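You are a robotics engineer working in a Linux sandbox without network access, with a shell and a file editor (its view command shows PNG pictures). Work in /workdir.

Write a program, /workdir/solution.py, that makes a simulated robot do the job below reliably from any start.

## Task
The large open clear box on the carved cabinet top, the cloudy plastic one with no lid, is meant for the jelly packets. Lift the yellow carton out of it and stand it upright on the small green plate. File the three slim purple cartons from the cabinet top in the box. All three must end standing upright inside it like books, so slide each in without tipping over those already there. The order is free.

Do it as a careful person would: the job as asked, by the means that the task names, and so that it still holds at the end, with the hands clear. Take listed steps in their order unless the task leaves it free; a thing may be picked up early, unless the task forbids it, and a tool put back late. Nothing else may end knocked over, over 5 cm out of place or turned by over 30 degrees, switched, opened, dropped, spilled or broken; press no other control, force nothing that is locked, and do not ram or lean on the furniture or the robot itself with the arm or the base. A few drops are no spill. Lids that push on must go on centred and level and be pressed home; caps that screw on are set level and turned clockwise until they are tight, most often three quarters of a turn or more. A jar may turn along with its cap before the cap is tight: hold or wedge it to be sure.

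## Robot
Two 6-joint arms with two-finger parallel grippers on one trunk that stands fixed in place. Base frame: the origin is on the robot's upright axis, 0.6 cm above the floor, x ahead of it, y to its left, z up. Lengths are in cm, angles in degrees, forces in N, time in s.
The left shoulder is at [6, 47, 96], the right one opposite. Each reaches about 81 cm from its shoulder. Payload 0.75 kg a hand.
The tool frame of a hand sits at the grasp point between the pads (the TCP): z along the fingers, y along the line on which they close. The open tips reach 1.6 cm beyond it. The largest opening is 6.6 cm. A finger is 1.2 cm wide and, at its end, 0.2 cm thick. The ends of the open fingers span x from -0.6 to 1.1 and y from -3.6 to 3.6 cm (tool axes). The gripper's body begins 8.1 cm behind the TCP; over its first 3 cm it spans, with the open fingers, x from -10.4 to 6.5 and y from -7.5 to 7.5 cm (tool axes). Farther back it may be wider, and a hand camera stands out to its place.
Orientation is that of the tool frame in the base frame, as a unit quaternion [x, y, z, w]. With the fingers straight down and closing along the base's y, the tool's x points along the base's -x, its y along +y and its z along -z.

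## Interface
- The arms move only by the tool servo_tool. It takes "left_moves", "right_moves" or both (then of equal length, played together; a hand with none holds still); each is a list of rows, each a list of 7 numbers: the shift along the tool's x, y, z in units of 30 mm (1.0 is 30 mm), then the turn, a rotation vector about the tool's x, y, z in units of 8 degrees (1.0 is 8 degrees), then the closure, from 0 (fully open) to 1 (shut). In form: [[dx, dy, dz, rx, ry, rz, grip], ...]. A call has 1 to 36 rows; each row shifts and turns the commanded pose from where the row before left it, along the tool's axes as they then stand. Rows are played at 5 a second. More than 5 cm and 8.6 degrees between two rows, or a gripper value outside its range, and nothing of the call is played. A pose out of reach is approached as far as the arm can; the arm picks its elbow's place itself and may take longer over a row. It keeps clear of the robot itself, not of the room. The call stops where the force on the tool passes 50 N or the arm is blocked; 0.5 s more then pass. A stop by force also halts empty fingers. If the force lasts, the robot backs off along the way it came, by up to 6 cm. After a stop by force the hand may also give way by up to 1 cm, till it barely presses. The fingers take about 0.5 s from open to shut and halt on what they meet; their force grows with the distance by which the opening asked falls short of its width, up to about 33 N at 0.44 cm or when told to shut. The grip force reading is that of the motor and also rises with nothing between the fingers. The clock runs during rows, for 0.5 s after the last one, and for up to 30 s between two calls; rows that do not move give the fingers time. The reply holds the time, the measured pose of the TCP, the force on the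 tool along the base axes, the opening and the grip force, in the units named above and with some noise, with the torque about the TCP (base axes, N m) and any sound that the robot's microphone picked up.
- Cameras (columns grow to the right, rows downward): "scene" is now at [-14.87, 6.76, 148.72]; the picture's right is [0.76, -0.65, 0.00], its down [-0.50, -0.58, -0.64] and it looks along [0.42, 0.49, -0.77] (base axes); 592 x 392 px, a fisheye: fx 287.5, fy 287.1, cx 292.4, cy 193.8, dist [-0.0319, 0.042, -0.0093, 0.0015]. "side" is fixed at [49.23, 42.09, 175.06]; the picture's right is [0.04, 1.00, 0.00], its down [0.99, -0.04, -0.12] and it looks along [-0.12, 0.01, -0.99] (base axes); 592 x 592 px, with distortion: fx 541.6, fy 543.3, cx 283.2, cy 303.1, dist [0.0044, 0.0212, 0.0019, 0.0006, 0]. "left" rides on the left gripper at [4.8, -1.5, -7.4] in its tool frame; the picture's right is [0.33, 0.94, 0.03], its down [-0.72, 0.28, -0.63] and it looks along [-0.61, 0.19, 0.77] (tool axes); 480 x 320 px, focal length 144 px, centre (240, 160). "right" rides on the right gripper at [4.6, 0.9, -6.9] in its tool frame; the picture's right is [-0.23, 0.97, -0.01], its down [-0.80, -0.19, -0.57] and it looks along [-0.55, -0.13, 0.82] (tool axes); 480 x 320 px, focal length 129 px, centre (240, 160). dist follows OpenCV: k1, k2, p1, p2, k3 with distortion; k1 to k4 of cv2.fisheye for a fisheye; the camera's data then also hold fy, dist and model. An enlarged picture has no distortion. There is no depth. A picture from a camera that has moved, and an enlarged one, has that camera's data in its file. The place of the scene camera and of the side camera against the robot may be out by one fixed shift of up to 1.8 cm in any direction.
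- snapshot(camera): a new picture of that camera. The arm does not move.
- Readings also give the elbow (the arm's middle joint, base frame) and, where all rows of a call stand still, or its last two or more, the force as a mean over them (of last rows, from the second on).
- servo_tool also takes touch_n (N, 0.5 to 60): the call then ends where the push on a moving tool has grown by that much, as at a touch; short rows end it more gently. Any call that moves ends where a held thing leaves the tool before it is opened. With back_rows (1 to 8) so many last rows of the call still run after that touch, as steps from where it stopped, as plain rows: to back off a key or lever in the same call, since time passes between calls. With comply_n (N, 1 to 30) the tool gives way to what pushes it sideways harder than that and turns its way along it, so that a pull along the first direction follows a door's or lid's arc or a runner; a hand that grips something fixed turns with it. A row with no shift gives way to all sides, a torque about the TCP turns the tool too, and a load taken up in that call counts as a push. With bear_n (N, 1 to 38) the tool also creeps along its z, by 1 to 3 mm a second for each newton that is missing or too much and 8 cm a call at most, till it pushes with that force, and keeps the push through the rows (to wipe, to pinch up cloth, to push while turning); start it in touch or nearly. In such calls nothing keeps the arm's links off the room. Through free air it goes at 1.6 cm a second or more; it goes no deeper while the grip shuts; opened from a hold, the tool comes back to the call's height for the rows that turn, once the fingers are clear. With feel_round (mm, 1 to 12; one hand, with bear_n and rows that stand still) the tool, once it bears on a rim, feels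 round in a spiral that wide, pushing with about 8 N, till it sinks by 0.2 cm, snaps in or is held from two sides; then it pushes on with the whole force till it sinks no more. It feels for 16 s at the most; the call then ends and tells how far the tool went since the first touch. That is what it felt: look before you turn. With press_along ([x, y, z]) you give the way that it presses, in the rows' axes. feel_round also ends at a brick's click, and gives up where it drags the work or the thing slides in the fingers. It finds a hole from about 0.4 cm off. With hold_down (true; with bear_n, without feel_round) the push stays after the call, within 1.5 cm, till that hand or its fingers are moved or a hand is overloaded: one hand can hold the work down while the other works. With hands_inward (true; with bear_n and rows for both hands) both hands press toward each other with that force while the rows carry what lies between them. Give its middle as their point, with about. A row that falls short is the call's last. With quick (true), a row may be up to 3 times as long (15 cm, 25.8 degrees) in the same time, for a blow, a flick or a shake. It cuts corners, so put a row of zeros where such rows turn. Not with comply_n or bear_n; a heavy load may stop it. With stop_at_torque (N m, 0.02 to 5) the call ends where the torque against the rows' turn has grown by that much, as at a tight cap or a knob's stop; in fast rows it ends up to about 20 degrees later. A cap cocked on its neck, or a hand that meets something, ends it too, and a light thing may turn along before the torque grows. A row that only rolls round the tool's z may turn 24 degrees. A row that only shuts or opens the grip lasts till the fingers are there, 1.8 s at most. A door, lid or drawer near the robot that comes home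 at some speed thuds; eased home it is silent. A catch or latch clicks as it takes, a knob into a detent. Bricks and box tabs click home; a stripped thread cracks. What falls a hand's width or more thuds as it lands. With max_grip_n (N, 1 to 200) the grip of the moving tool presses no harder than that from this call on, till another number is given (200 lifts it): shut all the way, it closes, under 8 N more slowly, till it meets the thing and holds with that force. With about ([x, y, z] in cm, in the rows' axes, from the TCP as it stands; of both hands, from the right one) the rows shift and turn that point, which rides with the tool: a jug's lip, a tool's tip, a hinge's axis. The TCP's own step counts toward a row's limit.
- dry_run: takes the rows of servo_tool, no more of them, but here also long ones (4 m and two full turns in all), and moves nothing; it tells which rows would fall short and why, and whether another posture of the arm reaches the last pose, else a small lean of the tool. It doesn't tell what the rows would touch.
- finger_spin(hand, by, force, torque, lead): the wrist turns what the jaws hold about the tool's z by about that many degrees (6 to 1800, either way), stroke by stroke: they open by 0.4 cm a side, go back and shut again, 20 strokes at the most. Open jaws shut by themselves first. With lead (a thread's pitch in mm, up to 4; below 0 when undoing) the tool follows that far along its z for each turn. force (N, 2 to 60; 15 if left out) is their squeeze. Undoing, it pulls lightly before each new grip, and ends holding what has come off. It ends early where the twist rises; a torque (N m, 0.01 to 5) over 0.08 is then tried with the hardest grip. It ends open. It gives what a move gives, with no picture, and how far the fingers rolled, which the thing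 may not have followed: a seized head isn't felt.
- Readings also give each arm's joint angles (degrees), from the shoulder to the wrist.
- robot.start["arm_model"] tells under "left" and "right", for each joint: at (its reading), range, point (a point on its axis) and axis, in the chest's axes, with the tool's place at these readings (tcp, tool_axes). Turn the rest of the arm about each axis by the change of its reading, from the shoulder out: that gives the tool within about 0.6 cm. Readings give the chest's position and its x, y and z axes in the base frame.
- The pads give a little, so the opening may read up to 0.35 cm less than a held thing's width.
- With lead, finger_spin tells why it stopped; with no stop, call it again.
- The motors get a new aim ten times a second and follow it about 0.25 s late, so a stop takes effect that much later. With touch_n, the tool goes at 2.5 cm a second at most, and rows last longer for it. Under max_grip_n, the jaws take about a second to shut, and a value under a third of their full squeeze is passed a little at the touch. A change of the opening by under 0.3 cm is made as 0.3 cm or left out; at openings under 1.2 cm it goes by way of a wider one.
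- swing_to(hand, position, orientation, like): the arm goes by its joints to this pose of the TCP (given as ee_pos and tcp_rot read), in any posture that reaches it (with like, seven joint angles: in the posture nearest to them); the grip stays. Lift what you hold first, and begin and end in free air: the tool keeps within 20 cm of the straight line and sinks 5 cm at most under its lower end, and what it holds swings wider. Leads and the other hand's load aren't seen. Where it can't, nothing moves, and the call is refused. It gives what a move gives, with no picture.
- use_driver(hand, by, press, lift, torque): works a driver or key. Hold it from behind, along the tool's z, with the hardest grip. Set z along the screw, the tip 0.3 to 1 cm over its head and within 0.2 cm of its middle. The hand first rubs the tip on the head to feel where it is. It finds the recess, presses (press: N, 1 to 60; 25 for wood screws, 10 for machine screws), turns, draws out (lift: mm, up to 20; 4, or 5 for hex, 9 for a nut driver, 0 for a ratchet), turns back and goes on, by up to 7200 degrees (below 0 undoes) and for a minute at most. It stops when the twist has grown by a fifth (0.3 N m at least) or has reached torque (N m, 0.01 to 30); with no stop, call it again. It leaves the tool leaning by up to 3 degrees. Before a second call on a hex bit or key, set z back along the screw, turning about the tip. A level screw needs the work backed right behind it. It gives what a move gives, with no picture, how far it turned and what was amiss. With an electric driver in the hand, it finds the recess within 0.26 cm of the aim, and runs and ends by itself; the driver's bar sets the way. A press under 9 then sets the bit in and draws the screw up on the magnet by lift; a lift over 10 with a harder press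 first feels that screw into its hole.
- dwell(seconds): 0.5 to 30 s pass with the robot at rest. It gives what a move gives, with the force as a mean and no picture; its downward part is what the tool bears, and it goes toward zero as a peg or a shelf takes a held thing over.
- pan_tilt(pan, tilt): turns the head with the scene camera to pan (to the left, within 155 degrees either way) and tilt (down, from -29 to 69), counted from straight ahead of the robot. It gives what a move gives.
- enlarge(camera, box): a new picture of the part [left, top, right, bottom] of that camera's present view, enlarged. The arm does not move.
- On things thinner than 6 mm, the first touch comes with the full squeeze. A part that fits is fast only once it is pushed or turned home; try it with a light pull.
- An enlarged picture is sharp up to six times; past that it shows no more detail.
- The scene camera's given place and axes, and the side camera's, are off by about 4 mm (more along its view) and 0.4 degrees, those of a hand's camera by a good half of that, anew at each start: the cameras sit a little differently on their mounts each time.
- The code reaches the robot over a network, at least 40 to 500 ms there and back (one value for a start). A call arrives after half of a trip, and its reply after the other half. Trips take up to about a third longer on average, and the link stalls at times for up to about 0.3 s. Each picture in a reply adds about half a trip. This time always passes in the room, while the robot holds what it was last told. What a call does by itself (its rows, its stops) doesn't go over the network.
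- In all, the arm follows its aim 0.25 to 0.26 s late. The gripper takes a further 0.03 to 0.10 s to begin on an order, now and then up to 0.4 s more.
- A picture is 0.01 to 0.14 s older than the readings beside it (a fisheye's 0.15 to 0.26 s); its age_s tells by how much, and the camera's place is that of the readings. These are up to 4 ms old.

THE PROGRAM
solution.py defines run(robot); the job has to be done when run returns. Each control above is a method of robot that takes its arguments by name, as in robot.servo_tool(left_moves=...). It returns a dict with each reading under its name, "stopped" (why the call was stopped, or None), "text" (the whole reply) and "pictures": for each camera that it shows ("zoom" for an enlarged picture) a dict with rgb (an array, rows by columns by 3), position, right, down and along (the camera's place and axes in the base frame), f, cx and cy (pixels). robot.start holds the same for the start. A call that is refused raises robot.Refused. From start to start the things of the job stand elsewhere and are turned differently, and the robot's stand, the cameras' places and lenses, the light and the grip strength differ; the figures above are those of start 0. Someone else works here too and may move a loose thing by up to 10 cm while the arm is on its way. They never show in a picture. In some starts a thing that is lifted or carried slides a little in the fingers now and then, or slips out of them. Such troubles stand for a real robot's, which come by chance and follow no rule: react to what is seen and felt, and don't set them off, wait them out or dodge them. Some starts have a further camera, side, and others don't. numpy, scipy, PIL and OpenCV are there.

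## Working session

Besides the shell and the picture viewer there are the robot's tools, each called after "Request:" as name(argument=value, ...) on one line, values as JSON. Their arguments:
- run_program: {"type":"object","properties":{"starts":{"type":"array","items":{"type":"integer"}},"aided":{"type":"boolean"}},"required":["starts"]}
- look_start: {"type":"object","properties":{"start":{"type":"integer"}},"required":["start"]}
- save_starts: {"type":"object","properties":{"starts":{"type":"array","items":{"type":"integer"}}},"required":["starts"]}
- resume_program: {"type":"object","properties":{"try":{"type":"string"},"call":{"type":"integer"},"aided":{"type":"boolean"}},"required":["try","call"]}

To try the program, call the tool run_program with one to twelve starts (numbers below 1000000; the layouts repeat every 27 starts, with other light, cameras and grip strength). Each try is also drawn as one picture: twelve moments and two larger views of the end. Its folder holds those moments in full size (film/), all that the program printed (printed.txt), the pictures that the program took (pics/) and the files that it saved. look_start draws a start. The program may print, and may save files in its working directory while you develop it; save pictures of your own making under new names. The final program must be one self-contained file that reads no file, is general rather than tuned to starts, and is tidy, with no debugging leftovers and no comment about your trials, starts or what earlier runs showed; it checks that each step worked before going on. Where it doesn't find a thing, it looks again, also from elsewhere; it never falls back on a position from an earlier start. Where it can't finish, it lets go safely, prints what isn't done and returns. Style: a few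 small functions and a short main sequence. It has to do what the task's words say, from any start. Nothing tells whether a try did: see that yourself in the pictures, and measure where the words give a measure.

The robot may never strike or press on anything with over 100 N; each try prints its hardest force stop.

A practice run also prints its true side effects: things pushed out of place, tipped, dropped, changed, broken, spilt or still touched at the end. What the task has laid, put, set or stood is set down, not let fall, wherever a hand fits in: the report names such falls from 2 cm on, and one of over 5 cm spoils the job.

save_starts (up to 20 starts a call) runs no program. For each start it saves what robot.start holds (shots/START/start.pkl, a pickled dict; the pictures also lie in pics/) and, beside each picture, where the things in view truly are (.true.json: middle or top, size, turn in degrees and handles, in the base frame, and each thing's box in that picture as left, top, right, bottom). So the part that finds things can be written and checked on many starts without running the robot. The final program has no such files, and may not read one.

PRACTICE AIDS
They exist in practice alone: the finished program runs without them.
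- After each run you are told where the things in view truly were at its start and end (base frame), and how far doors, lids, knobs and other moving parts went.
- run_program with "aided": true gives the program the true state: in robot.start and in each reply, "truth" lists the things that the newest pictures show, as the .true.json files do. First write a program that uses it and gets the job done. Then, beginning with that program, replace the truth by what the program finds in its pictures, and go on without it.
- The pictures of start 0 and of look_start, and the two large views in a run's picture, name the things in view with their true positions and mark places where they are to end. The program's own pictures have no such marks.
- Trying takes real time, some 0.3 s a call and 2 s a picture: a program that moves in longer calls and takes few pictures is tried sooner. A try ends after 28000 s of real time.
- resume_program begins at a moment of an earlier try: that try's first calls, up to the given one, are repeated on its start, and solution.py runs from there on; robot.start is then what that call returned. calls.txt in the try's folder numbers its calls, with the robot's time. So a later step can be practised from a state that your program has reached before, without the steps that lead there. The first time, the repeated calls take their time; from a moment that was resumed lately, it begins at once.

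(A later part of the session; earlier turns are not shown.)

Request:
run_program(starts=[3,6,7,8,9,11,12,13,14,15,16,17], aided=true)

```text
start 3: the program ran to its end; ended at 197 s after 120 calls; force stops 0; side effects: none; picture: runs/010_start3/film.png
truly, at the start (base frame, cm): dried mango box middle [45.8, 47.1, 73.2], turned -140.0 degrees; small plate middle [24.5, 71.8, 65.8], turned -79.0 degrees; jelly powder box middle [32.1, 57.4, 70.3], turned 46.0 degrees; food box top [45.8, 47.1, 65.2], turned -50.0 degrees; jelly powder box middle [54.3, 32.4, 70.3], turned 48.0 degrees; jelly powder box middle [42.8, 27.3, 70.3], turned 177.0 degrees; food box middle [45.8, 47.1, 70.6], turned -50.0 degrees; plum wine bottle middle [66.3, 24.3, 76.3], turned -154.0 degrees
truly, at the end (base frame, cm): dried mango box middle [24.8, 72.1, 74.3], turned -121.0 degrees; small plate middle [24.7, 72.0, 65.8], turned -79.0 degrees; jelly powder box middle [43.4, 51.1, 70.7], turned 39.0 degrees; food box top [46.7, 46.5, 65.2], turned -50.0 degrees; jelly powder box middle [47.1, 46.8, 70.7], turned 38.0 degrees; jelly powder box middle [51.0, 41.7, 70.7], turned -138.0 degrees
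truly, parts that move: carved cabinet left door turns from 0 (shut) to 100 (open) degrees: 0 at the start, 0 to 0 on the way, 0 at the end
missing [] left 0

start 6: the program ran to its end; ended at 161 s after 106 calls; force stops 0; side effects: jelly powder box is still touched; picture: runs/010_start6/film.png
truly, at the start (base frame, cm): dried mango box middle [48.0, 54.0, 84.9], turned -134.0 degrees; small plate middle [16.0, 77.9, 76.2], turned 33.0 degrees; jelly powder box middle [23.0, 57.0, 81.5], turned 63.0 degrees; jelly powder box middle [75.6, 29.3, 81.5], turned 20.0 degrees; jelly powder box middle [55.1, 34.2, 81.5], turned -175.0 degrees; food box middle [48.0, 54.0, 81.9], turned -44.0 degrees
truly, at the end (base frame, cm): dried mango box middle [16.9, 79.6, 85.8], turned -110.0 degrees; small plate middle [16.8, 79.7, 76.2], turned 37.0 degrees; jelly powder box middle [43.7, 58.9, 81.8], turned 47.0 degrees; food box top [48.2, 53.8, 75.6], turned -43.0 degrees; jelly powder box middle [75.6, 29.3, 81.5], turned 20.0 degrees; jelly powder box middle [42.6, 54.6, 94.5], turned -44.0 degrees; food box middle [48.2, 53.8, 81.9], turned -43.0 degrees
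truly, parts that move: carved cabinet left door turns from 0 (shut) to 100 (open) degrees: 0 at the start, 0 to 0 on the way, 0 at the end
TROUBLE something is in the purple carton's way

start 7: the program ran to its end; ended at 267 s after 152 calls; force stops 0; side effects: none; picture: runs/010_start7/film.png
truly, at the start (base frame, cm): dried mango box middle [50.4, 4.9, 70.7], turned 173.0 degrees; small plate middle [58.4, 30.4, 63.4], turned 85.0 degrees; jelly powder box middle [60.7, 20.6, 67.8], turned 12.0 degrees; food box top [50.4, 4.9, 62.9], turned -97.0 degrees; jelly powder box middle [57.6, -24.4, 67.8], turned 157.0 degrees; jelly powder box middle [53.5, -13.0, 67.8], turned 21.0 degrees; food box middle [50.4, 4.9, 68.1], turned -97.0 degrees; vase middle [47.9, -38.7, 72.2], turned -157.0 degrees; soy sauce bottle middle [58.7, -43.0, 73.0], turned -78.0 degrees
truly, at the end (base frame, cm): dried mango box middle [58.5, 30.3, 71.6], turned -170.0 degrees; small plate middle [58.4, 30.4, 63.4], turned 85.0 degrees; jelly powder box middle [50.8, 3.5, 68.2], turned -20.0 degrees; food box top [49.2, 2.7, 62.9], turned -93.0 degrees; jelly powder box middle [51.1, -1.8, 68.2], turned 179.0 degrees; jelly powder box middle [50.0, 7.9, 68.2], turned 0.0 degrees
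truly, parts that move: carved cabinet left door turns from 0 (shut) to 100 (open) degrees: 0 at the start, 0 to 0 on the way, 0 at the end; carved cabinet right door turns from 0 (shut) to 100 (open) degrees: 0 at the start, 0 to 0 on the way, 0 at the end
missing [] left 0

start 8: the program ran to its end; ended at 61 s after 34 calls; force stops 0; side effects: dried mango box is still touched; picture: runs/010_start8/film.png
truly, at the start (base frame, cm): dried mango box middle [46.1, 6.2, 66.2], turned -173.0 degrees; small plate middle [32.9, 33.7, 59.6], turned 36.0 degrees; jelly powder box middle [41.7, 19.9, 63.6], turned -170.0 degrees; food box top [46.1, 6.2, 59.0], turned -83.0 degrees; jelly powder box middle [50.7, -23.9, 63.6], turned -140.0 degrees; jelly powder box middle [35.1, -13.6, 63.6], turned 29.0 degrees; food box middle [46.1, 6.2, 63.9], turned -83.0 degrees; vase middle [49.5, -43.4, 67.7], turned -168.0 degrees; beaker middle [41.6, -53.9, 63.2], turned -33.0 degrees
truly, at the end (base frame, cm): dried mango box middle [32.3, 33.2, 73.5], turned 148.0 degrees; small plate middle [32.9, 33.7, 59.6], turned 36.0 degrees; jelly powder box middle [41.7, 19.9, 63.6], turned -170.0 degrees; food box top [46.1, 6.2, 59.0], turned -83.0 degrees; jelly powder box middle [50.7, -23.9, 63.6], turned -140.0 degrees; jelly powder box middle [35.1, -13.6, 63.6], turned 29.0 degrees; food box middle [46.1, 6.2, 63.9], turned -83.0 degrees
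truly, parts that move: carved cabinet left door turns from 0 (shut) to 100 (open) degrees: 0 at the start, 0 to 0 on the way, 0 at the end
TROUBLE something is in the yellow carton's way

start 9: the program ran to its end; ended at 91 s after 45 calls; force stops 0; side effects: dried mango box is still touched; picture: runs/010_start9/film.png
truly, at the start (base frame, cm): dried mango box middle [50.8, -4.5, 73.7], turned 178.0 degrees; small plate middle [58.0, 30.8, 66.2], turned 166.0 degrees; jelly powder box middle [51.4, 17.7, 70.8], turned -157.0 degrees; food box top [50.8, -4.5, 65.6], turned -92.0 degrees; jelly powder box middle [54.9, -37.4, 70.8], turned 47.0 degrees; jelly powder box middle [57.6, -22.6, 70.8], turned -116.0 degrees; food box middle [50.8, -4.5, 71.1], turned -92.0 degrees; kitchen roll middle [61.8, -56.4, 75.4], turned 131.0 degrees; vase middle [45.5, -60.6, 75.4], turned -165.0 degrees; sesame jar middle [47.8, 51.7, 69.8], turned -134.0 degrees
truly, at the end (base frame, cm): dried mango box middle [32.8, 46.6, 116.6], turned 177.0 degrees; small plate middle [58.0, 30.8, 66.2], turned 166.0 degrees; jelly powder box middle [51.4, 17.7, 70.8], turned -157.0 degrees; jelly powder box middle [54.9, -37.4, 70.8], turned 47.0 degrees; jelly powder box middle [57.6, -22.6, 70.8], turned -116.0 degrees
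TROUBLE there is no place for the yellow carton

start 11: the program ran to its end; ended at 199 s after 131 calls; force stops 0; side effects: none; picture: runs/010_start11/film.png
truly, at the start (base frame, cm): dried mango box middle [53.3, 0.7, 74.1], turned -177.0 degrees; small plate middle [63.1, 25.6, 66.6], turned 3.0 degrees; jelly powder box middle [49.1, 17.4, 71.2], turned -162.0 degrees; food box top [53.3, 0.7, 66.0], turned -87.0 degrees; jelly powder box middle [58.8, -31.0, 71.2], turned 173.0 degrees; jelly powder box middle [59.3, -25.2, 71.2], turned -6.0 degrees; vase middle [59.7, -43.9, 75.7], turned -124.0 degrees; food box middle [53.3, 0.7, 71.5], turned -87.0 degrees; plum wine bottle middle [70.6, -50.3, 78.2], turned 13.0 degrees
truly, at the end (base frame, cm): dried mango box middle [63.0, 25.4, 74.9], turned 140.0 degrees; small plate middle [63.0, 25.4, 66.6], turned 3.0 degrees; jelly powder box middle [53.4, 6.6, 71.6], turned -170.0 degrees; food box top [53.3, 0.7, 66.0], turned -87.0 degrees; jelly powder box middle [52.9, 0.7, 71.6], turned -179.0 degrees; jelly powder box middle [53.9, -5.1, 71.6], turned -1.0 degrees
truly, parts that move: carved cabinet left door turns from 0 (shut) to 100 (open) degrees: 0 at the start, 0 to 0 on the way, 0 at the end; carved cabinet right door turns from 0 (shut) to 100 (open) degrees: 0 at the start, 0 to 0 on the way, 0 at the end
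missing ['the plate'] left 0

start 12: the program ran to its end; ended at 236 s after 148 calls; force stops 0; side effects: none; picture: runs/010_start12/film.png
truly, at the start (base frame, cm): dried mango box middle [53.6, -18.7, 75.6], turned 177.0 degrees; small plate middle [60.7, 14.7, 67.9], turned 24.0 degrees; jelly powder box middle [43.8, 3.0, 72.6], turned -98.0 degrees; jelly powder box middle [47.8, -56.3, 72.6], turned 28.0 degrees; jelly powder box middle [54.5, -43.4, 72.6], turned -97.0 degrees; food box middle [53.6, -18.7, 72.9], turned -93.0 degrees
truly, at the end (base frame, cm): dried mango box middle [60.6, 14.5, 76.5], turned -31.0 degrees; small plate middle [60.6, 14.6, 67.9], turned 25.0 degrees; jelly powder box middle [54.2, -18.5, 73.0], turned 177.0 degrees; food box top [53.7, -18.7, 67.3], turned -93.0 degrees; jelly powder box middle [54.5, -11.7, 73.0], turned 0.0 degrees; jelly powder box middle [53.4, -25.2, 73.0], turned 177.0 degrees
truly, parts that move: carved cabinet left door turns from 0 (shut) to 100 (open) degrees: 0 at the start, 0 to 0 on the way, 0 at the end; carved cabinet right door turns from 0 (shut) to 100 (open) degrees: 0 at the start, 0 to 0 on the way, 0 at the end
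missing ['the plate'] left 0

start 13: the program ran to its end; ended at 408 s after 220 calls; force stops 0; side effects: food box was pushed out of place; picture: runs/010_start13/film.png
truly, at the start (base frame, cm): dried mango box middle [51.5, 12.2, 81.5], turned -176.0 degrees; small plate middle [53.5, 44.3, 73.3], turned -65.0 degrees; jelly powder box middle [54.0, 29.1, 78.3], turned 20.0 degrees; jelly powder box middle [55.6, -25.9, 78.3], turned 23.0 degrees; jelly powder box middle [59.6, -6.9, 78.3], turned 136.0 degrees; food box middle [51.5, 12.2, 78.6], turned -86.0 degrees
truly, at the end (base frame, cm): dried mango box middle [53.6, 44.5, 82.4], turned -178.0 degrees; small plate middle [53.5, 44.3, 73.3], turned -65.0 degrees; jelly powder box middle [53.1, 13.6, 78.7], turned 13.0 degrees; jelly powder box middle [56.0, -1.6, 78.7], turned 14.0 degrees; jelly powder box middle [52.6, 5.8, 78.7], turned -168.0 degrees
truly, parts that move: carved cabinet left door turns from 0 (shut) to 100 (open) degrees: 0 at the start, 0 to 0 on the way, 0 at the end; carved cabinet right door turns from 0 (shut) to 100 (open) degrees: 0 at the start, 0 to 0 on the way, 0 at the end
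TROUBLE the fingers don't get round the purple carton
TROUBLE the fingers don't get round the purple carton
TROUBLE the fingers don't get round the purple carton
TROUBLE the purple carton is not where it was
TROUBLE the purple carton is not where it was
TROUBLE the purple carton is not where it was
TROUBLE the fingers don't get round the purple carton
missing [] left 0

start 14: the program ran to its end; ended at 235 s after 126 calls; force stops 0; side effects: none; picture: runs/010_start14/film.png
truly, at the start (base frame, cm): dried mango box middle [49.6, -5.7, 76.1], turned 175.0 degrees; small plate middle [51.9, 26.1, 68.4], turned 110.0 degrees; jelly powder box middle [62.1, 9.9, 73.1], turned 6.0 degrees; food box top [49.6, -5.7, 67.9], turned -95.0 degrees; jelly powder box middle [53.0, -42.8, 73.1], turned 40.0 degrees; jelly powder box middle [59.0, -30.1, 73.1], turned -80.0 degrees; food box middle [49.6, -5.7, 73.4], turned -95.0 degrees; lid middle [69.0, 22.5, 82.3], turned -100.0 degrees; deodorant can middle [69.0, 22.5, 75.4], turned -100.0 degrees; vase middle [41.8, -61.3, 77.8], turned 140.0 degrees
truly, at the end (base frame, cm): dried mango box middle [52.0, 27.0, 77.1], turned 161.0 degrees; small plate middle [51.8, 26.9, 68.4], turned 112.0 degrees; jelly powder box middle [50.0, 1.3, 73.5], turned -11.0 degrees; food box top [49.7, -4.6, 67.9], turned -99.0 degrees; jelly powder box middle [50.2, -4.9, 73.5], turned -7.0 degrees; jelly powder box middle [49.3, -11.2, 73.5], turned 174.0 degrees
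truly, parts that move: carved cabinet left door turns from 0 (shut) to 100 (open) degrees: 0 at the start, 0 to 0 on the way, 0 at the end; carved cabinet right door turns from 0 (shut) to 100 (open) degrees: 0 at the start, 0 to 0 on the way, 0 at the end
missing [] left 0

start 15: the program ran to its end; ended at 213 s after 120 calls; force stops 0; side effects: none; picture: runs/010_start15/film.png
truly, at the start (base frame, cm): dried mango box middle [44.2, -4.8, 69.5], turned 173.0 degrees; small plate middle [45.1, 34.5, 62.5], turned -30.0 degrees; jelly powder box middle [36.6, 12.1, 66.8], turned -162.0 degrees; food box top [44.2, -4.8, 62.0], turned -97.0 degrees; jelly powder box middle [44.8, -36.3, 66.8], turned -22.0 degrees; jelly powder box middle [46.1, -23.5, 66.8], turned -88.0 degrees; food box middle [44.2, -4.8, 67.1], turned -97.0 degrees; vase middle [42.8, -52.3, 71.1], turned 174.0 degrees
truly, at the end (base frame, cm): dried mango box middle [45.7, 34.6, 70.4], turned 159.0 degrees; small plate middle [45.6, 34.6, 62.5], turned -34.0 degrees; jelly powder box middle [45.2, 1.6, 67.2], turned 172.0 degrees; food box top [44.1, -4.3, 62.0], turned -97.0 degrees; jelly powder box middle [44.8, -4.1, 67.2], turned -6.0 degrees; jelly powder box middle [44.3, -9.8, 67.2], turned 174.0 degrees
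truly, parts that move: carved cabinet left door turns from 0 (shut) to 100 (open) degrees: 0 at the start, 0 to 0 on the way, 0 at the end; carved cabinet right door turns from 0 (shut) to 100 (open) degrees: 0 at the start, 0 to 0 on the way, 0 at the end
missing ['the plate'] left 0

start 16: the program ran to its end; ended at 204 s after 119 calls; force stops 0; side effects: none; picture: runs/010_start16/film.png
truly, at the start (base frame, cm): dried mango box middle [38.7, 52.6, 75.5], turned -134.0 degrees; small plate middle [8.4, 72.2, 67.9], turned 134.0 degrees; jelly powder box middle [25.6, 59.0, 72.5], turned 43.0 degrees; jelly powder box middle [66.4, 29.6, 72.5], turned 176.0 degrees; jelly powder box middle [50.8, 40.5, 72.5], turned -42.0 degrees; food box middle [38.7, 52.6, 72.9], turned -44.0 degrees
truly, at the end (base frame, cm): dried mango box middle [8.4, 72.3, 76.5], turned -90.0 degrees; small plate middle [8.4, 72.4, 67.9], turned 135.0 degrees; jelly powder box middle [34.1, 56.3, 73.0], turned 46.0 degrees; food box top [38.4, 52.5, 67.3], turned -44.0 degrees; jelly powder box middle [38.5, 52.4, 73.0], turned -133.0 degrees; jelly powder box middle [42.1, 48.0, 73.0], turned 49.0 degrees
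truly, parts that move: carved cabinet right door turns from 0 (shut) to 100 (open) degrees: 0 at the start, 0 to 0 on the way, 0 at the end; carved cabinet left door turns from 0 (shut) to 100 (open) degrees: 0 at the start, 0 to 0 on the way, 0 at the end
missing ['the plate', 'the yellow carton'] left 0

start 17: the program ran to its end; ended at 84 s after 48 calls; force stops 0; side effects: none; picture: runs/010_start17/film.png
truly, at the start (base frame, cm): dried mango box middle [47.8, 13.4, 75.3], turned 180.0 degrees; small plate middle [48.6, 43.7, 67.8], turned 170.0 degrees; jelly powder box middle [44.0, 30.6, 72.4], turned 163.0 degrees; food box top [47.8, 13.4, 67.2], turned -90.0 degrees; jelly powder box middle [50.8, -27.1, 72.4], turned 168.0 degrees; jelly powder box middle [47.7, -5.6, 72.4], turned 79.0 degrees; food box middle [47.8, 13.4, 72.7], turned -90.0 degrees; sesame oil bottle middle [64.3, -17.8, 78.4], turned -56.0 degrees
truly, at the end (base frame, cm): dried mango box middle [48.7, 43.5, 76.1], turned 169.0 degrees; small plate middle [48.7, 43.6, 67.8], turned 170.0 degrees; jelly powder box middle [43.7, 29.9, 72.4], turned 167.0 degrees; food box top [47.8, 13.4, 67.2], turned -90.0 degrees; jelly powder box middle [50.8, -27.1, 72.4], turned 168.0 degrees; jelly powder box middle [47.7, -5.6, 72.4], turned 79.0 degrees; food box middle [47.8, 13.4, 72.7], turned -90.0 degrees
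truly, parts that move: carved cabinet left door turns from 0 (shut) to 100 (open) degrees: 0 at the start, 0 to 0 on the way, 0 at the end
TROUBLE the left arm stopped: stopped in row 6 (left hand): the held thing left the tool; the commanded pose is now the measured one
```

```bash
cd /workdir && ls && wc -l src/*.py && cat src/a_head.py src/b_see.py
```

```text
build.py
data.py
e1.py
e2.py
e3.py
e4.py
e5.py
j1.py
lg.py
lib0.py
mont.py
ov.py
pics
runs
shots
sm.py
solution.py
src
start0
t1.py
t2.py
tmp
tru.py
  135 src/a_head.py
  204 src/b_see.py
   65 src/c_room.py
  128 src/d_arm.py
  200 src/e_plan.py
  329 src/f_job.py
  110 src/z_dbg.py
 1171 total
"""Stands the yellow carton on the green plate and files the three purple cartons in the clear box.

Every round looks at the cabinet top afresh, plans the next transfer and carries it out. A carton
that no arm can take all the way is stood on a free spot first. Lengths are in cm, angles in degrees.
"""
from contextlib import suppress
from dataclasses import dataclass, replace
from itertools import combinations, islice, permutations

import cv2
import numpy as np
from scipy import ndimage
from scipy.optimize import least_squares
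from scipy.spatial.transform import Rotation

UP = np.array([0.0, 0.0, 1.0])
SIDES = np.array([[1.0, 0, 0], [0, 1, 0], [-1, 0, 0], [0, -1, 0]])

# Usual length, width and height of the things; the pictures give the sizes at hand.
USUAL = {"purple": np.array([8.0, 3.0, 11.2]), "yellow": np.array([11.0, 4.0, 16.3]),
         "box": np.array([21.4, 15.4, 11.8]), "plate": np.array([15.5, 15.5, 1.6])}
# The cartons' print: a band round the head and a hem on the broad faces, in shares of the height from the top.
BANDS = {"purple": "cream", "yellow": "green"}
BAND_TOP, BAND_FOOT, HEM = 0.015, 0.21, 0.94
FLOOR = {"box": 0.45, "plate": 0.9}  # over the cabinet top
TALLEST = 26  # taken for a bystander whose top can't be made out
GRIP_FORCE = 15
FULL_OPENING = 6.6


class Trouble(Exception):
    """A step did not go as it should."""


# ---------------------------------------------------------------- geometry

def frame(place=(0, 0, 0), turn=None):
    """Poses as 4 x 4 matrices, from places and a Rotation."""
    axes = np.eye(3) if turn is None else turn.as_matrix()
    pose = np.zeros(np.broadcast_shapes(np.shape(place)[:-1], axes.shape[:-2]) + (4, 4))
    pose[..., :3, :3], pose[..., :3, 3], pose[..., 3, 3] = axes, place, 1
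    return pose


def spin(vector):
    return Rotation.from_rotvec(vector, degrees=True)


def upright(place, yaw):
    return frame(place, spin(np.multiply.outer(yaw, UP)))


def about(pivot, vector):
    """The turn by a rotation vector about a point."""
    return frame(pivot, spin(vector)) @ frame(-pivot)


def carry(pose, points):
    """Points given in the frame of one or many poses, in the base frame."""
    return points @ np.swapaxes(pose[..., :3, :3], -1, -2) + pose[..., None, :3, 3]


def turn_of(pose):
    return Rotation.from_matrix(pose[..., :3, :3]).as_rotvec(degrees=True)


def norm(vector):
    return np.linalg.norm(vector, axis=-1)


def unit(vector):
    return vector / (norm(vector)[..., None] + 1e-9)


def grid(*values):
    """Every combination of the values, one to a row."""
    return np.stack(np.meshgrid(*values, indexing="ij"), -1).reshape(-1, len(values)).astype(float)


def wrap(angle):
    return (angle + 180) % 360 - 180


def bearing(vector):
    return np.degrees(np.arctan2(vector[..., 1], vector[..., 0]))


def ramp(value, low, high):
    return np.clip((value - low) / (high - low), 0, 1)


@dataclass(eq=False)
class Thing:
    """An upright block, known by the middle of its top."""
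    kind: str
    top: np.ndarray
    yaw: float
    size: np.ndarray

    @property
    def pose(self):
        return upright(self.top, self.yaw)

    def corners(self):
        if self.kind == "plate":
            return carry(self.pose, ring(16) * self.size / 2)
        return carry(self.pose, grid([-0.5, 0.5], [-0.5, 0.5], [0, -1]) * self.size)

    def holds(self, other):
        return self.beside(other.top) < 0

    def beside(self, points):
        """How far points lie outside the ground plan; below zero inside it."""
        local = (points - self.top) @ self.pose[:3, :2]
        if self.kind == "plate":
            return norm(local) - self.size[0] / 2
        beyond = abs(local) - self.size[:2] / 2
        return norm(np.maximum(beyond, 0)) + np.minimum(beyond.max(-1), 0)

    def distance(self, points):
        """How far points are from the thing; of the box only the walls count."""
        aside, above = self.beside(points), points[..., 2] - self.top[2]
        if self.kind == "box":
            aside = abs(aside + 0.2) - 0.2
        return np.where((aside > 0) & (above > 0), np.hypot(aside, above), np.maximum(aside, above))


def ring(count):
    angles = np.arange(count) * 2 * np.pi / count
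    return np.column_stack([np.cos(angles), np.sin(angles), np.zeros(count)])


DECK = Thing("deck", np.array([-10.0, 0, 83.5]), 0.0, np.array([56.0, 121, 4]))  # the robot's own platform


# ---------------------------------------------------------------- seeing

class View:
    """An undistorted picture with its camera, and how well each pixel matches each colour."""

    def __init__(self, picture, shift=0.0, white=None):
        self.eye = np.array(picture["position"]) + shift
        self.axes = np.array([picture["right"], picture["down"], picture["along"]])
        self.focal, self.centre = picture["f"], np.array([picture["cx"], picture["cy"]]) - 0.5
        self.rgb = cv2.GaussianBlur(np.asarray(picture["rgb"], np.float32), (0, 0), 0.7)
        red, green, blue = np.log(self.rgb + 4).transpose(2, 0, 1)
        tones = np.dstack([(red + green + blue) / 3, red - green, blue - green])
        if white is None:
            plain = tones[norm(tones[..., 1:]) <= max(0.4, norm(tones[..., 1:]).min())]
            white = np.median(plain[plain[:, 0] >= np.percentile(plain[:, 0], 70)], axis=0)
        self.white = white
        self.colours = colour_maps(*(tones - white).transpose(2, 0, 1))
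        for kind in BANDS:  # lettering and labels count as the colour around them
            self.colours[kind][ndimage.binary_erosion(ndimage.binary_fill_holes(self.colours[kind] > 0.4))] = 1

    def project(self, points):
        local = (points - self.eye) @ self.axes.T
        return local[..., :2] / np.maximum(local[..., 2:], 0.1) * self.focal + self.centre

    def onto(self, pixels, height):
        """Where the rays of pixels meet a level plane."""
        rays = np.column_stack([(pixels - self.centre) / self.focal, np.ones(len(pixels))]) @ self.axes
        return self.eye + rays * (height - self.eye[2]) / np.minimum(rays[:, 2:], -1e-3)

    def match(self, colour, points, outside=0.0):
        return sample(self.colours[colour], self.project(points), outside)

    def cover(self, things, margin):
        """The pixels that things take up, with a margin in cm."""
        mask = np.zeros(self.rgb.shape[:2], np.uint8)
        for thing in things:
            grown = replace(thing, top=thing.top + margin * UP * (thing.kind != "plate"), size=thing.size + 2 * margin)
            cv2.fillConvexPoly(mask, cv2.convexHull(self.project(grown.corners()).round().astype(np.int32)), 1)
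        return mask > 0


def sample(image, pixels, outside=0.0):
    return ndimage.map_coordinates(image, [pixels[..., 1], pixels[..., 0]], order=1, cval=outside)


def colour_maps(light, red, blue):
    """Matches from 0 to 1, from the logarithms of brightness, redness and blueness against the wall's."""
    bright = ramp(light, -0.95, -0.6)
    return {"purple": ramp(blue, 0.17, 0.35) * ramp(red, 0.03, 0.13),
            "yellow": ramp(-blue, 0.35, 0.55) * ramp(red, -0.05, 0.07) * ramp(-red, -0.6, -0.45) * ramp(light, -1.5, -1.2),
            "cream": ramp(light - red, -1.35, -1.1) * ramp(-blue, -0.22, -0.08) * ramp(blue, -0.55, -0.4),
            "green": ramp(-red, 0.15, 0.3),
            "plate": bright * ramp(-red, 0.04, 0.08) * ramp(-blue, 0.01, 0.07) * ramp(red, -0.4, -0.3),
            "box": bright * ramp(blue, -0.08, 0.0) * ramp(-blue, -0.3, -0.2) * ramp(-red, -0.15, -0.08),
            "wall": bright * ramp(-np.hypot(red, blue), -0.25, -0.15),
            "wood": (1 - bright) * ramp(red, 0.1, 0.18) * ramp(-blue, -0.15, -0.05) * ramp(blue, -0.6, -0.45),
            "robot": ramp(-light, 0.75, 0.95) * ramp(-abs(red), -0.16, -0.1) * ramp(-abs(blue - 0.07), -0.22, -0.15)}


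def likeness(view, kind, size, poses):
    """How well the picture agrees with a thing at each of the poses: 1 at best."""
    def mean(colour, points, weights=None):
        points = carry(poses, points)
        seen = (1 - 0.9 * view.match("robot", points, 1.0)) * (1 if weights is None else weights) + 1e-6
        return (view.match(colour, points) * seen).sum(-1) / seen.sum(-1)

    if kind == "plate":
        rim = ring(20) * size / 2
        return mean(kind, np.vstack([0.88 * rim, 0.5 * rim[::2]])) - mean(kind, 1.12 * rim)
    normals = np.repeat(SIDES, [3, 6, 3, 6], axis=0)
    shares = np.concatenate([np.linspace(-0.3, 0.3, 3), np.linspace(-0.42, 0.42, 6)] * 2)
    rim = (normals / 2 + shares[:, None] * np.cross(UP, normals)) * size
    eye = carry(np.linalg.inv(poses), view.eye[None])
    facing = np.maximum((unit(eye - rim) * normals).sum(-1) - 0.15, 0)
    if kind == "box":
        outline = rim - (facing > 0)[..., None] * size[2] * UP
        return (mean(kind, outline - 0.9 * normals) + mean(kind, rim - size[2] / 2 * UP, facing)) / 2 \
            - 0.5 * mean(kind, outline + 0.9 * normals)
    face = grid(np.linspace(-0.43, 0.43, 6), [-0.33, 0, 0.33], [0]) * size
    unbanded = 1 - mean(BANDS[kind], rim - BAND_FOOT / 2 * size[2] * UP, facing)
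    return mean(kind, face) - 0.6 * mean(kind, rim + 0.6 * normals) - 0.6 * unbanded * ramp(facing.max(-1), 0, 0.2)


def search(view, kind, size, heights, allowed):
    """Likely places of a thing with its top at one of the heights and where allowed, the best first."""
    pixels = np.argwhere(ndimage.binary_erosion(view.colours[kind] > 0.5))[:, ::-1]
    step, spread = (0.5, [0]) if kind in BANDS else (1.0, np.arange(-6, 7, 3))
    tops = []
    for height in heights:
        cells = np.unique(np.round(view.onto(pixels, height)[:, :2] / step), axis=0)
        cells = np.unique((cells[:, None] + grid(spread, spread)).reshape(-1, 2), axis=0)
        tops.append(np.column_stack([cells * step, np.full(len(cells), height)]))
    tops = np.vstack(tops)
    tops = tops[allowed(tops)]
    if not len(tops):
        return
    yaws = [0.0] if kind == "plate" else np.arange(0.0, 180, 10)
    scores = np.array([likeness(view, kind, size, upright(tops, yaw)) for yaw in yaws])
    while scores.max() > 0.35:
        yaw, place = np.unravel_index(scores.argmax(), scores.shape)
        yield Thing(kind, tops[place], yaws[yaw], size)
        scores[:, norm(tops - tops[place]) < 0.8 * size[1]] = 0


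def edges(kind, size, eye):
    """Short strokes along the borders of a thing's colour as seen from an eye, in shares of its size.

    In a picture each stroke has the colour on its left."""
    if kind == "plate":
        rim = ring(120) / 2
        return np.stack([rim, np.roll(rim, -1, axis=0)], 1)
    facing = (unit(eye - SIDES * size / 2) * SIDES).sum(-1)
    lines = []
    for index, side in enumerate(SIDES):
        first, last = (side - np.cross(UP, side)) / 2, (side + np.cross(UP, side)) / 2
        if facing[index] <= 0:
            lines += [(first, last)] if unit(eye)[2] > 0.2 or facing.max() <= 0 else []
        elif kind == "box":
            lines.append((first - UP, last - UP))
        else:
            upper, lower, foot = np.outer([BAND_TOP, BAND_FOOT, HEM if side[1] else 1], UP)
            if facing[index] > 0.12:
                lines += [(first - upper, last - upper), (last - lower, first - lower), (first - foot, last - foot)]
            if facing[index - 1] <= 0:
                lines.append((first - lower, first - foot))
            if facing[(index + 1) % 4] <= 0:
                lines.append((last - foot, last - lower))
    shares = np.linspace(0.12, 0.86, 14)[:, None, None] + [[0], [0.02]]
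    return np.concatenate([start + shares * (end - start) for start, end in lines])


def trace(view, kind, strokes, reach):
    """Seeks the colour's border across each stroke: where it is, the normals, and where it was found or hidden."""
    ends = view.project(strokes)
    outward = unit(ends[:, 1] - ends[:, 0]) @ [[0, 1], [-1, 0]]
    span = np.clip(reach * view.focal / norm(strokes[:, 0] - view.eye), 1.5, 40)[:, None]
    offsets = np.arange(-span.max() - 3, span.max() + 3.1, 0.5)
    pixels = ends.mean(1)[:, None] + offsets[:, None] * outward[:, None]
    colour, robot = sample(view.colours[kind], pixels), sample(view.colours["robot"], pixels, 1.0)
    contrast = norm(np.stack([np.gradient(sample(view.rgb[..., c], pixels), axis=1) for c in range(3)], -1))[:, 5:-5]
    drop = (colour[:, :-10] - colour[:, 10:]) * (1 - robot[:, 10:])
    strength = np.maximum(drop, 0) * contrast * ramp(-abs(offsets[5:-5]) / span, -1.3, 0)
    rows, peak = np.arange(len(strokes)), strength.argmax(1)
    near = contrast ** 4 * (abs(np.arange(contrast.shape[1]) - peak[:, None]) <= 3) + 1e-9
    offset = (near * offsets[5:-5]).sum(1) / near.sum(1)
    found = (drop[rows, peak] > 0.4) & (strength[rows, peak] > 0) & (abs(offset) <= span[:, 0])
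    hidden = ~found & (robot[:, abs(offsets) <= 3].max(1) > 0.5)
    return ends.mean(1) + offset[:, None] * outward, outward, found, hidden


def fit(view, kind, model, spread, reaches=(0.9, 0.5, 0.25)):
    """Fits model(changes) -> (pose, size) to the picture; spread is how large each change is likely to be.

    Gives the changes, and the shares of the borders that were found and that the robot hides."""
    spread = np.array(spread, float)

    def placed(scaled):
        pose, size = model(scaled * spread)
        return carry(pose, strokes * size)

    def misfit(scaled):
        gaps = ((view.project(placed(scaled).mean(1)) - border) * outward).sum(-1)[found]
        return np.concatenate([np.sign(gaps) * np.sqrt(np.log1p((gaps / slack) ** 2)) * slack, scaled])

    scaled = np.zeros(len(spread))
    for reach in reaches:
        pose, size = model(scaled * spread)
        strokes = edges(kind, size, (view.eye - pose[:3, 3]) @ pose[:3, :3])
        border, outward, found, hidden = trace(view, kind, placed(scaled), reach)
        slack = max(0.6, 0.25 * reach * view.focal / norm(pose[:3, 3] - view.eye))
        scaled = least_squares(misfit, scaled, method="lm", max_nfev=200).x
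    return scaled * spread, found.mean(), hidden.mean()


def refine(view, thing, stretch=0.0):
    """The thing fitted to the picture in place, yaw and, by about the share stretch, size; and the share found."""
    def changed(by):
        sizes = by[[3, 3, 5]] if thing.kind == "plate" else by[3:]
        return Thing(thing.kind, thing.top + [by[0], by[1], 0], thing.yaw + by[2], thing.size * (1 + sizes))

    def model(by):
        return changed(by).pose, changed(by).size

    by, found, _ = fit(view, thing.kind, model, [1, 1, 8, *np.broadcast_to(stretch, 3)],
                       (0.9, 0.5, 0.25) if thing.kind in BANDS else (1.6, 0.8, 0.4))
    return changed(by), found


def find(view, kind, size, heights, allowed, stretch=0.0):
    """The upright things of a kind that the picture shows, the clearest first."""
    rated = []
    for guess in islice(search(view, kind, size, heights, allowed), 10):
        thing, found = refine(view, guess, stretch)
        rated.append((likeness(view, kind, thing.size, thing.pose) + found, thing))
    things = []
    for quality, thing in sorted(rated, key=lambda pair: -pair[0]):
        own = view.cover([thing], 0) & (view.colours[kind] > 0.5)
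        unexplained = (own & ~view.cover(things, 0.2)).sum() > 0.3 * own.sum()
        if quality > 0.85 and unexplained and all(other.beside(thing.top) > 0.35 * size[1] for other in things):
            things.append(thing)
            thing.quality = quality  #DBG
    return things
```

```bash
cd /workdir && cat src/c_room.py src/d_arm.py
```

```text
class Room:
    """The cabinet top, the wall behind it and the bystanders on it.

    Its own frame has x along the back edge and y away from the wall."""

    def __init__(self, view, level, things):
        wood = ndimage.binary_opening(cv2.blur(view.colours["wood"], (3, 3)) > 0.4, iterations=2)
        parts, _ = ndimage.label(wood)
        cabinet = np.isin(parts, parts[view.cover(things, 3) & wood])
        self.pose = back_edge(view, cabinet, level)
        along = self.local(view.onto(np.argwhere(cabinet)[:, ::-1], level))[:, 0]
        plan = self.local(np.vstack([thing.corners() for thing in things]))
        self.ends = max(along.min(), plan[:, 0].min() - 25), min(along.max(), plan[:, 0].max() + 25)
        self.sure = plan[:, 0].min(), plan[:, 0].max(), plan[:, 1].max()
        self.origin = np.array([self.ends[0] - 10, -4, 0])
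        self.distances = self.distance_map(view, things)

    def local(self, points):
        return (points - self.pose[:3, 3]) @ self.pose[:3, :3]

    def from_bystanders(self, points):
        cells = np.moveaxis(self.local(points) - self.origin, -1, 0)
        return ndimage.map_coordinates(self.distances, cells, order=1, cval=50.0)

    def distance_map(self, view, things):
        """The distance from each cubic cm over the top to the nearest that the picture doesn't show to be free."""
        shape = (int(np.ptp(self.ends)) + 20, 56, 42)
        local = grid(*map(np.arange, shape)) + self.origin
        pixels = view.project(carry(self.pose, local))
        against_wall = (self.local(view.onto(pixels, self.pose[2, 3]))[:, 1] < -3).reshape(shape)
        x, y, z = local.T.reshape(3, *shape)
        known = view.cover(things, 1.0) | (view.colours["purple"] > 0.5) | own_body(view)

        def shows(mask, grain):
            return sample(ndimage.binary_opening(mask & ~known, iterations=grain) * 1.0, pixels).reshape(shape) > 0.5

        unclear = shows(cv2.blur(view.colours["wood"], (3, 3)) < 0.35, 3)
        solid = np.cumprod(ndimage.grey_closing(unclear, (1, 1, 7), mode="nearest")
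                           & np.maximum.accumulate(unclear, axis=2), axis=2) > 0
        dark = shows(view.colours["wall"] < 0.3, 2) & against_wall & (z >= 12) & (z <= TALLEST)
        solid |= (dark.sum(2) >= 3)[..., None] & (y < 9)
        solid &= (x > self.ends[0] + 3) & (x < self.ends[1] - 3) & (y > 3) & (y < max(self.sure[2], 26)) & (z <= TALLEST)
        return ndimage.distance_transform_edt(~solid) - 0.5 if solid.any() else np.full(shape, 50.0)


def back_edge(view, cabinet, level):
    """The frame of the straight line that bounds the cabinet's pixels on the far side."""
    columns = np.flatnonzero(cabinet.any(0))
    if len(columns) < 100:
        raise Trouble("the cabinet top is not in view")
    border = view.onto(np.column_stack([columns, cabinet.argmax(0)[columns]]), level)
    starts, ends = (border[::8][index] for index in np.triu_indices(len(border[::8]), 4))
    normals = unit(np.cross(ends - starts, UP))
    ahead = border @ normals.T - (starts * normals).sum(1)
    best = ((abs(ahead) < 0.6).sum(0) - 0.7 * ((ahead < -1.5) & (ahead > -25)).sum(0)).argmax()
    return upright(border[abs(ahead[:, best]) < 0.6].mean(0), bearing(normals[best]) - 90)


def own_body(view):
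    """The pixels of the robot's platform and of all the black that hangs together with it."""
    deck = view.cover([replace(DECK, size=DECK.size * [1, 1, 0])], 0.5)
    parts, _ = ndimage.label(ndimage.binary_opening(view.colours["robot"] > 0.5, iterations=2))
    return deck | ndimage.binary_dilation(np.isin(parts, parts[deck & (parts > 0)]), iterations=4)


# ---------------------------------------------------------------- arms

def tool_turn(yaw, roll, pitch):
    """The hand's orientation: fingers down and leaning ahead by pitch, with the hand camera behind them."""
    return Rotation.from_euler("ZXY", np.stack(np.broadcast_arrays(yaw, roll, 180 - pitch), -1), degrees=True)


def tool_angles(pose):
    yaw, roll, pitch = Rotation.from_matrix(pose[:3, :3]).as_euler("ZXY", degrees=True)
    return np.array([yaw, roll, wrap(180 - pitch)])


def raised(pose, height):
    return frame(height * UP) @ pose


def steps(start, goal, stride):
    """Poses on the straight way to the goal, no more than a stride and a row's turn apart."""
    step = np.linalg.inv(start) @ goal
    shift, turn = step[:3, 3], turn_of(step)
    shares = np.linspace(0, 1, int(max(norm(shift) / stride, norm(turn) / min(4 + stride, 8.4))) + 2)[1:, None]
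    return start @ frame(shares * shift, spin(shares * turn))


class Arm:
    """One arm. Its hand is read to be at pose and meant to be at aim; order is what the motors were told."""

    def __init__(self, robot, side):
        self.robot, self.side, self.closure, self.load = robot, side, 0.0, None
        model, picture = robot.start["arm_model"][side], robot.start["pictures"][side]
        joints = np.array([*model["point"], model["tcp"]])[[1, 3, 5, 7]]
        self.shoulder = joints[0] + robot.start["chest position"]
        self.upper, self.fore, self.hand = norm(np.diff(joints, axis=0))
        self.rest = frame(self.shoulder + [26, 0, 26], tool_turn(0, 0, 30))
        self.read(robot.start)
        self.aim, self.order, self.slack = self.pose, self.pose, np.zeros(2)
        self.camera = carry(np.linalg.inv(self.pose), (picture["position"] - 0.9 * np.array(picture["along"]))[None])[0]
        rail = grid([-1.2, 1.2], np.linspace(-6.5, 6.5, 5), [-9.2], [1.3])
        self.body = np.vstack([rail, [*self.camera, 1.3], [-8.2, 0, -12, 2.8], [0, 0, -14, 3.5], [0, 0, -20, 4]])

    def read(self, reply):
        self.pose = frame(reply[f"{self.side}_ee_pos"], Rotation.from_quat(reply[f"{self.side}_tcp_rot"]))
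        self.opening, self.lift = reply[f"{self.side}_opening"], reply[f"{self.side}_wrist_force"][2]

    def held_up(self):
        """Grows as something keeps the hand from sinking: its lag and the force together, as friction blurs each."""
        return self.pose[2, 3] - self.aim[2, 3] + max(self.lift, 4) / 8

    def wrist(self, poses):
        return poses[..., :3, 3] - self.hand * poses[..., :3, 2] - self.shoulder

    def spare_reach(self, poses):
        """How much farther out the wrist could go; the upper arm can't sink quite to the level."""
        wrist, lowest = self.wrist(poses), np.radians(12)
        stretched = np.sqrt(np.maximum((self.upper + self.fore - 1.2) ** 2 - wrist[..., 2] ** 2, 0))
        drop = np.maximum(self.upper * np.sin(lowest) - wrist[..., 2], 0)
        bent = self.upper * np.cos(lowest) + np.sqrt(np.maximum(self.fore ** 2 - drop ** 2, 0))
        return np.minimum(stretched, bent) - norm(wrist[..., :2])

    def twist(self, poses):
        """About how far the wrist is rolled from its middle."""
        return wrap(bearing(poses[..., :3, 1]) - 90 - bearing(self.wrist(poses)))

    def leaned(self, pose):
        """The pose leaned toward the shoulder, about the foot of the load, as far as the reach asks."""
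        pivot = pose[:3, 3] if self.load is None else carry(pose, self.load).mean(0)
        poses = about(pivot, np.outer(np.arange(0, 60, 0.5), unit(np.cross(self.wrist(pose), UP)))) @ pose
        return poses[np.minimum(self.spare_reach(poses), 0).argmax()]

    def take_aim(self, pose):
        """The order that gets the hand to a pose: shoulder and elbow stick, so it leads them the way they are going."""
        def bends(wrist):
            half = np.arccos(min(norm(wrist) / (self.upper + self.fore), 1))
            return np.degrees([np.arcsin(unit(wrist)[2]) + half, -2 * half])

        wrist = self.wrist(pose)
        lead = self.slack + 2 * (bends(wrist) - bends(self.wrist(self.aim)))
        self.aim, self.slack = pose, np.clip(lead, [-0.35, -0.6], [0.045 * norm(wrist[:2]), 0.4])
        axis = unit(np.cross(wrist, UP))
        elbow = self.shoulder + spin(-axis * bends(wrist)[1] / 2).apply(unit(wrist)) * self.upper
        return about(self.shoulder, axis * self.slack[0]) @ about(elbow, axis * self.slack[1]) @ pose

    def play(self, rows, **options):
        rows = [[*map(float, row), self.closure] for row in rows]
        for first in range(0, len(rows), 36):
            reply = self.robot.servo_tool(**{f"{self.side}_moves": rows[first:first + 36]}, **options)
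            self.read(reply)
            dbg_move(self, rows, reply)  #DBG
            if reply["stopped"]:
                self.aim, self.order, self.slack = self.pose, self.pose, np.zeros(2)
                raise Trouble(f"the {self.side} arm stopped: {reply['stopped']}")

    def follow(self, poses, stride):
        """Takes the aim through the poses in straight lines, by about a stride a row."""
        orders = [self.order]
        for goal in poses:
            for pose in steps(self.aim, goal, stride):
                orders.extend(steps(orders[-1], self.take_aim(pose), 4.9))
        moves, self.order = np.linalg.inv(orders[:-1]) @ orders[1:], orders[-1]
        self.play([*np.hstack([moves[:, :3, 3] / 3, turn_of(moves) / 8]), np.zeros(6)])

    def steer(self, goal, tries=1):
        """Goes straight to the goal, and aims past it until the soft joints have brought the hand there."""
        goal = self.leaned(goal)
        for _ in range(tries):
            shift, turn = goal[:3, 3] - self.pose[:3, 3], turn_of(goal @ np.linalg.inv(self.pose))
            self.follow([frame(shift) @ about(self.aim[:3, 3], turn) @ self.aim], 1.5)
            miss = goal[:3, 3] - self.pose[:3, 3]
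            if abs(miss @ goal[:3, 1]) < 0.25 and norm(miss) < 0.7:
                return

    def relax(self, height):
        """Takes back a push downward, without lifting the hand."""
        self.aim = raised(self.aim, height)
        self.follow([self.aim], 1)

    def open(self, width):
        self.closure, self.load = float(np.clip(1 - width / FULL_OPENING, 0, 1)), None
        self.play([np.zeros(6)])

    def shut(self):
        self.closure = 1.0
        self.play([np.zeros(6)] * 2, max_grip_n=GRIP_FORCE)

    def look(self):
        return View(self.robot.snapshot(camera=self.side)["pictures"][self.side])
```

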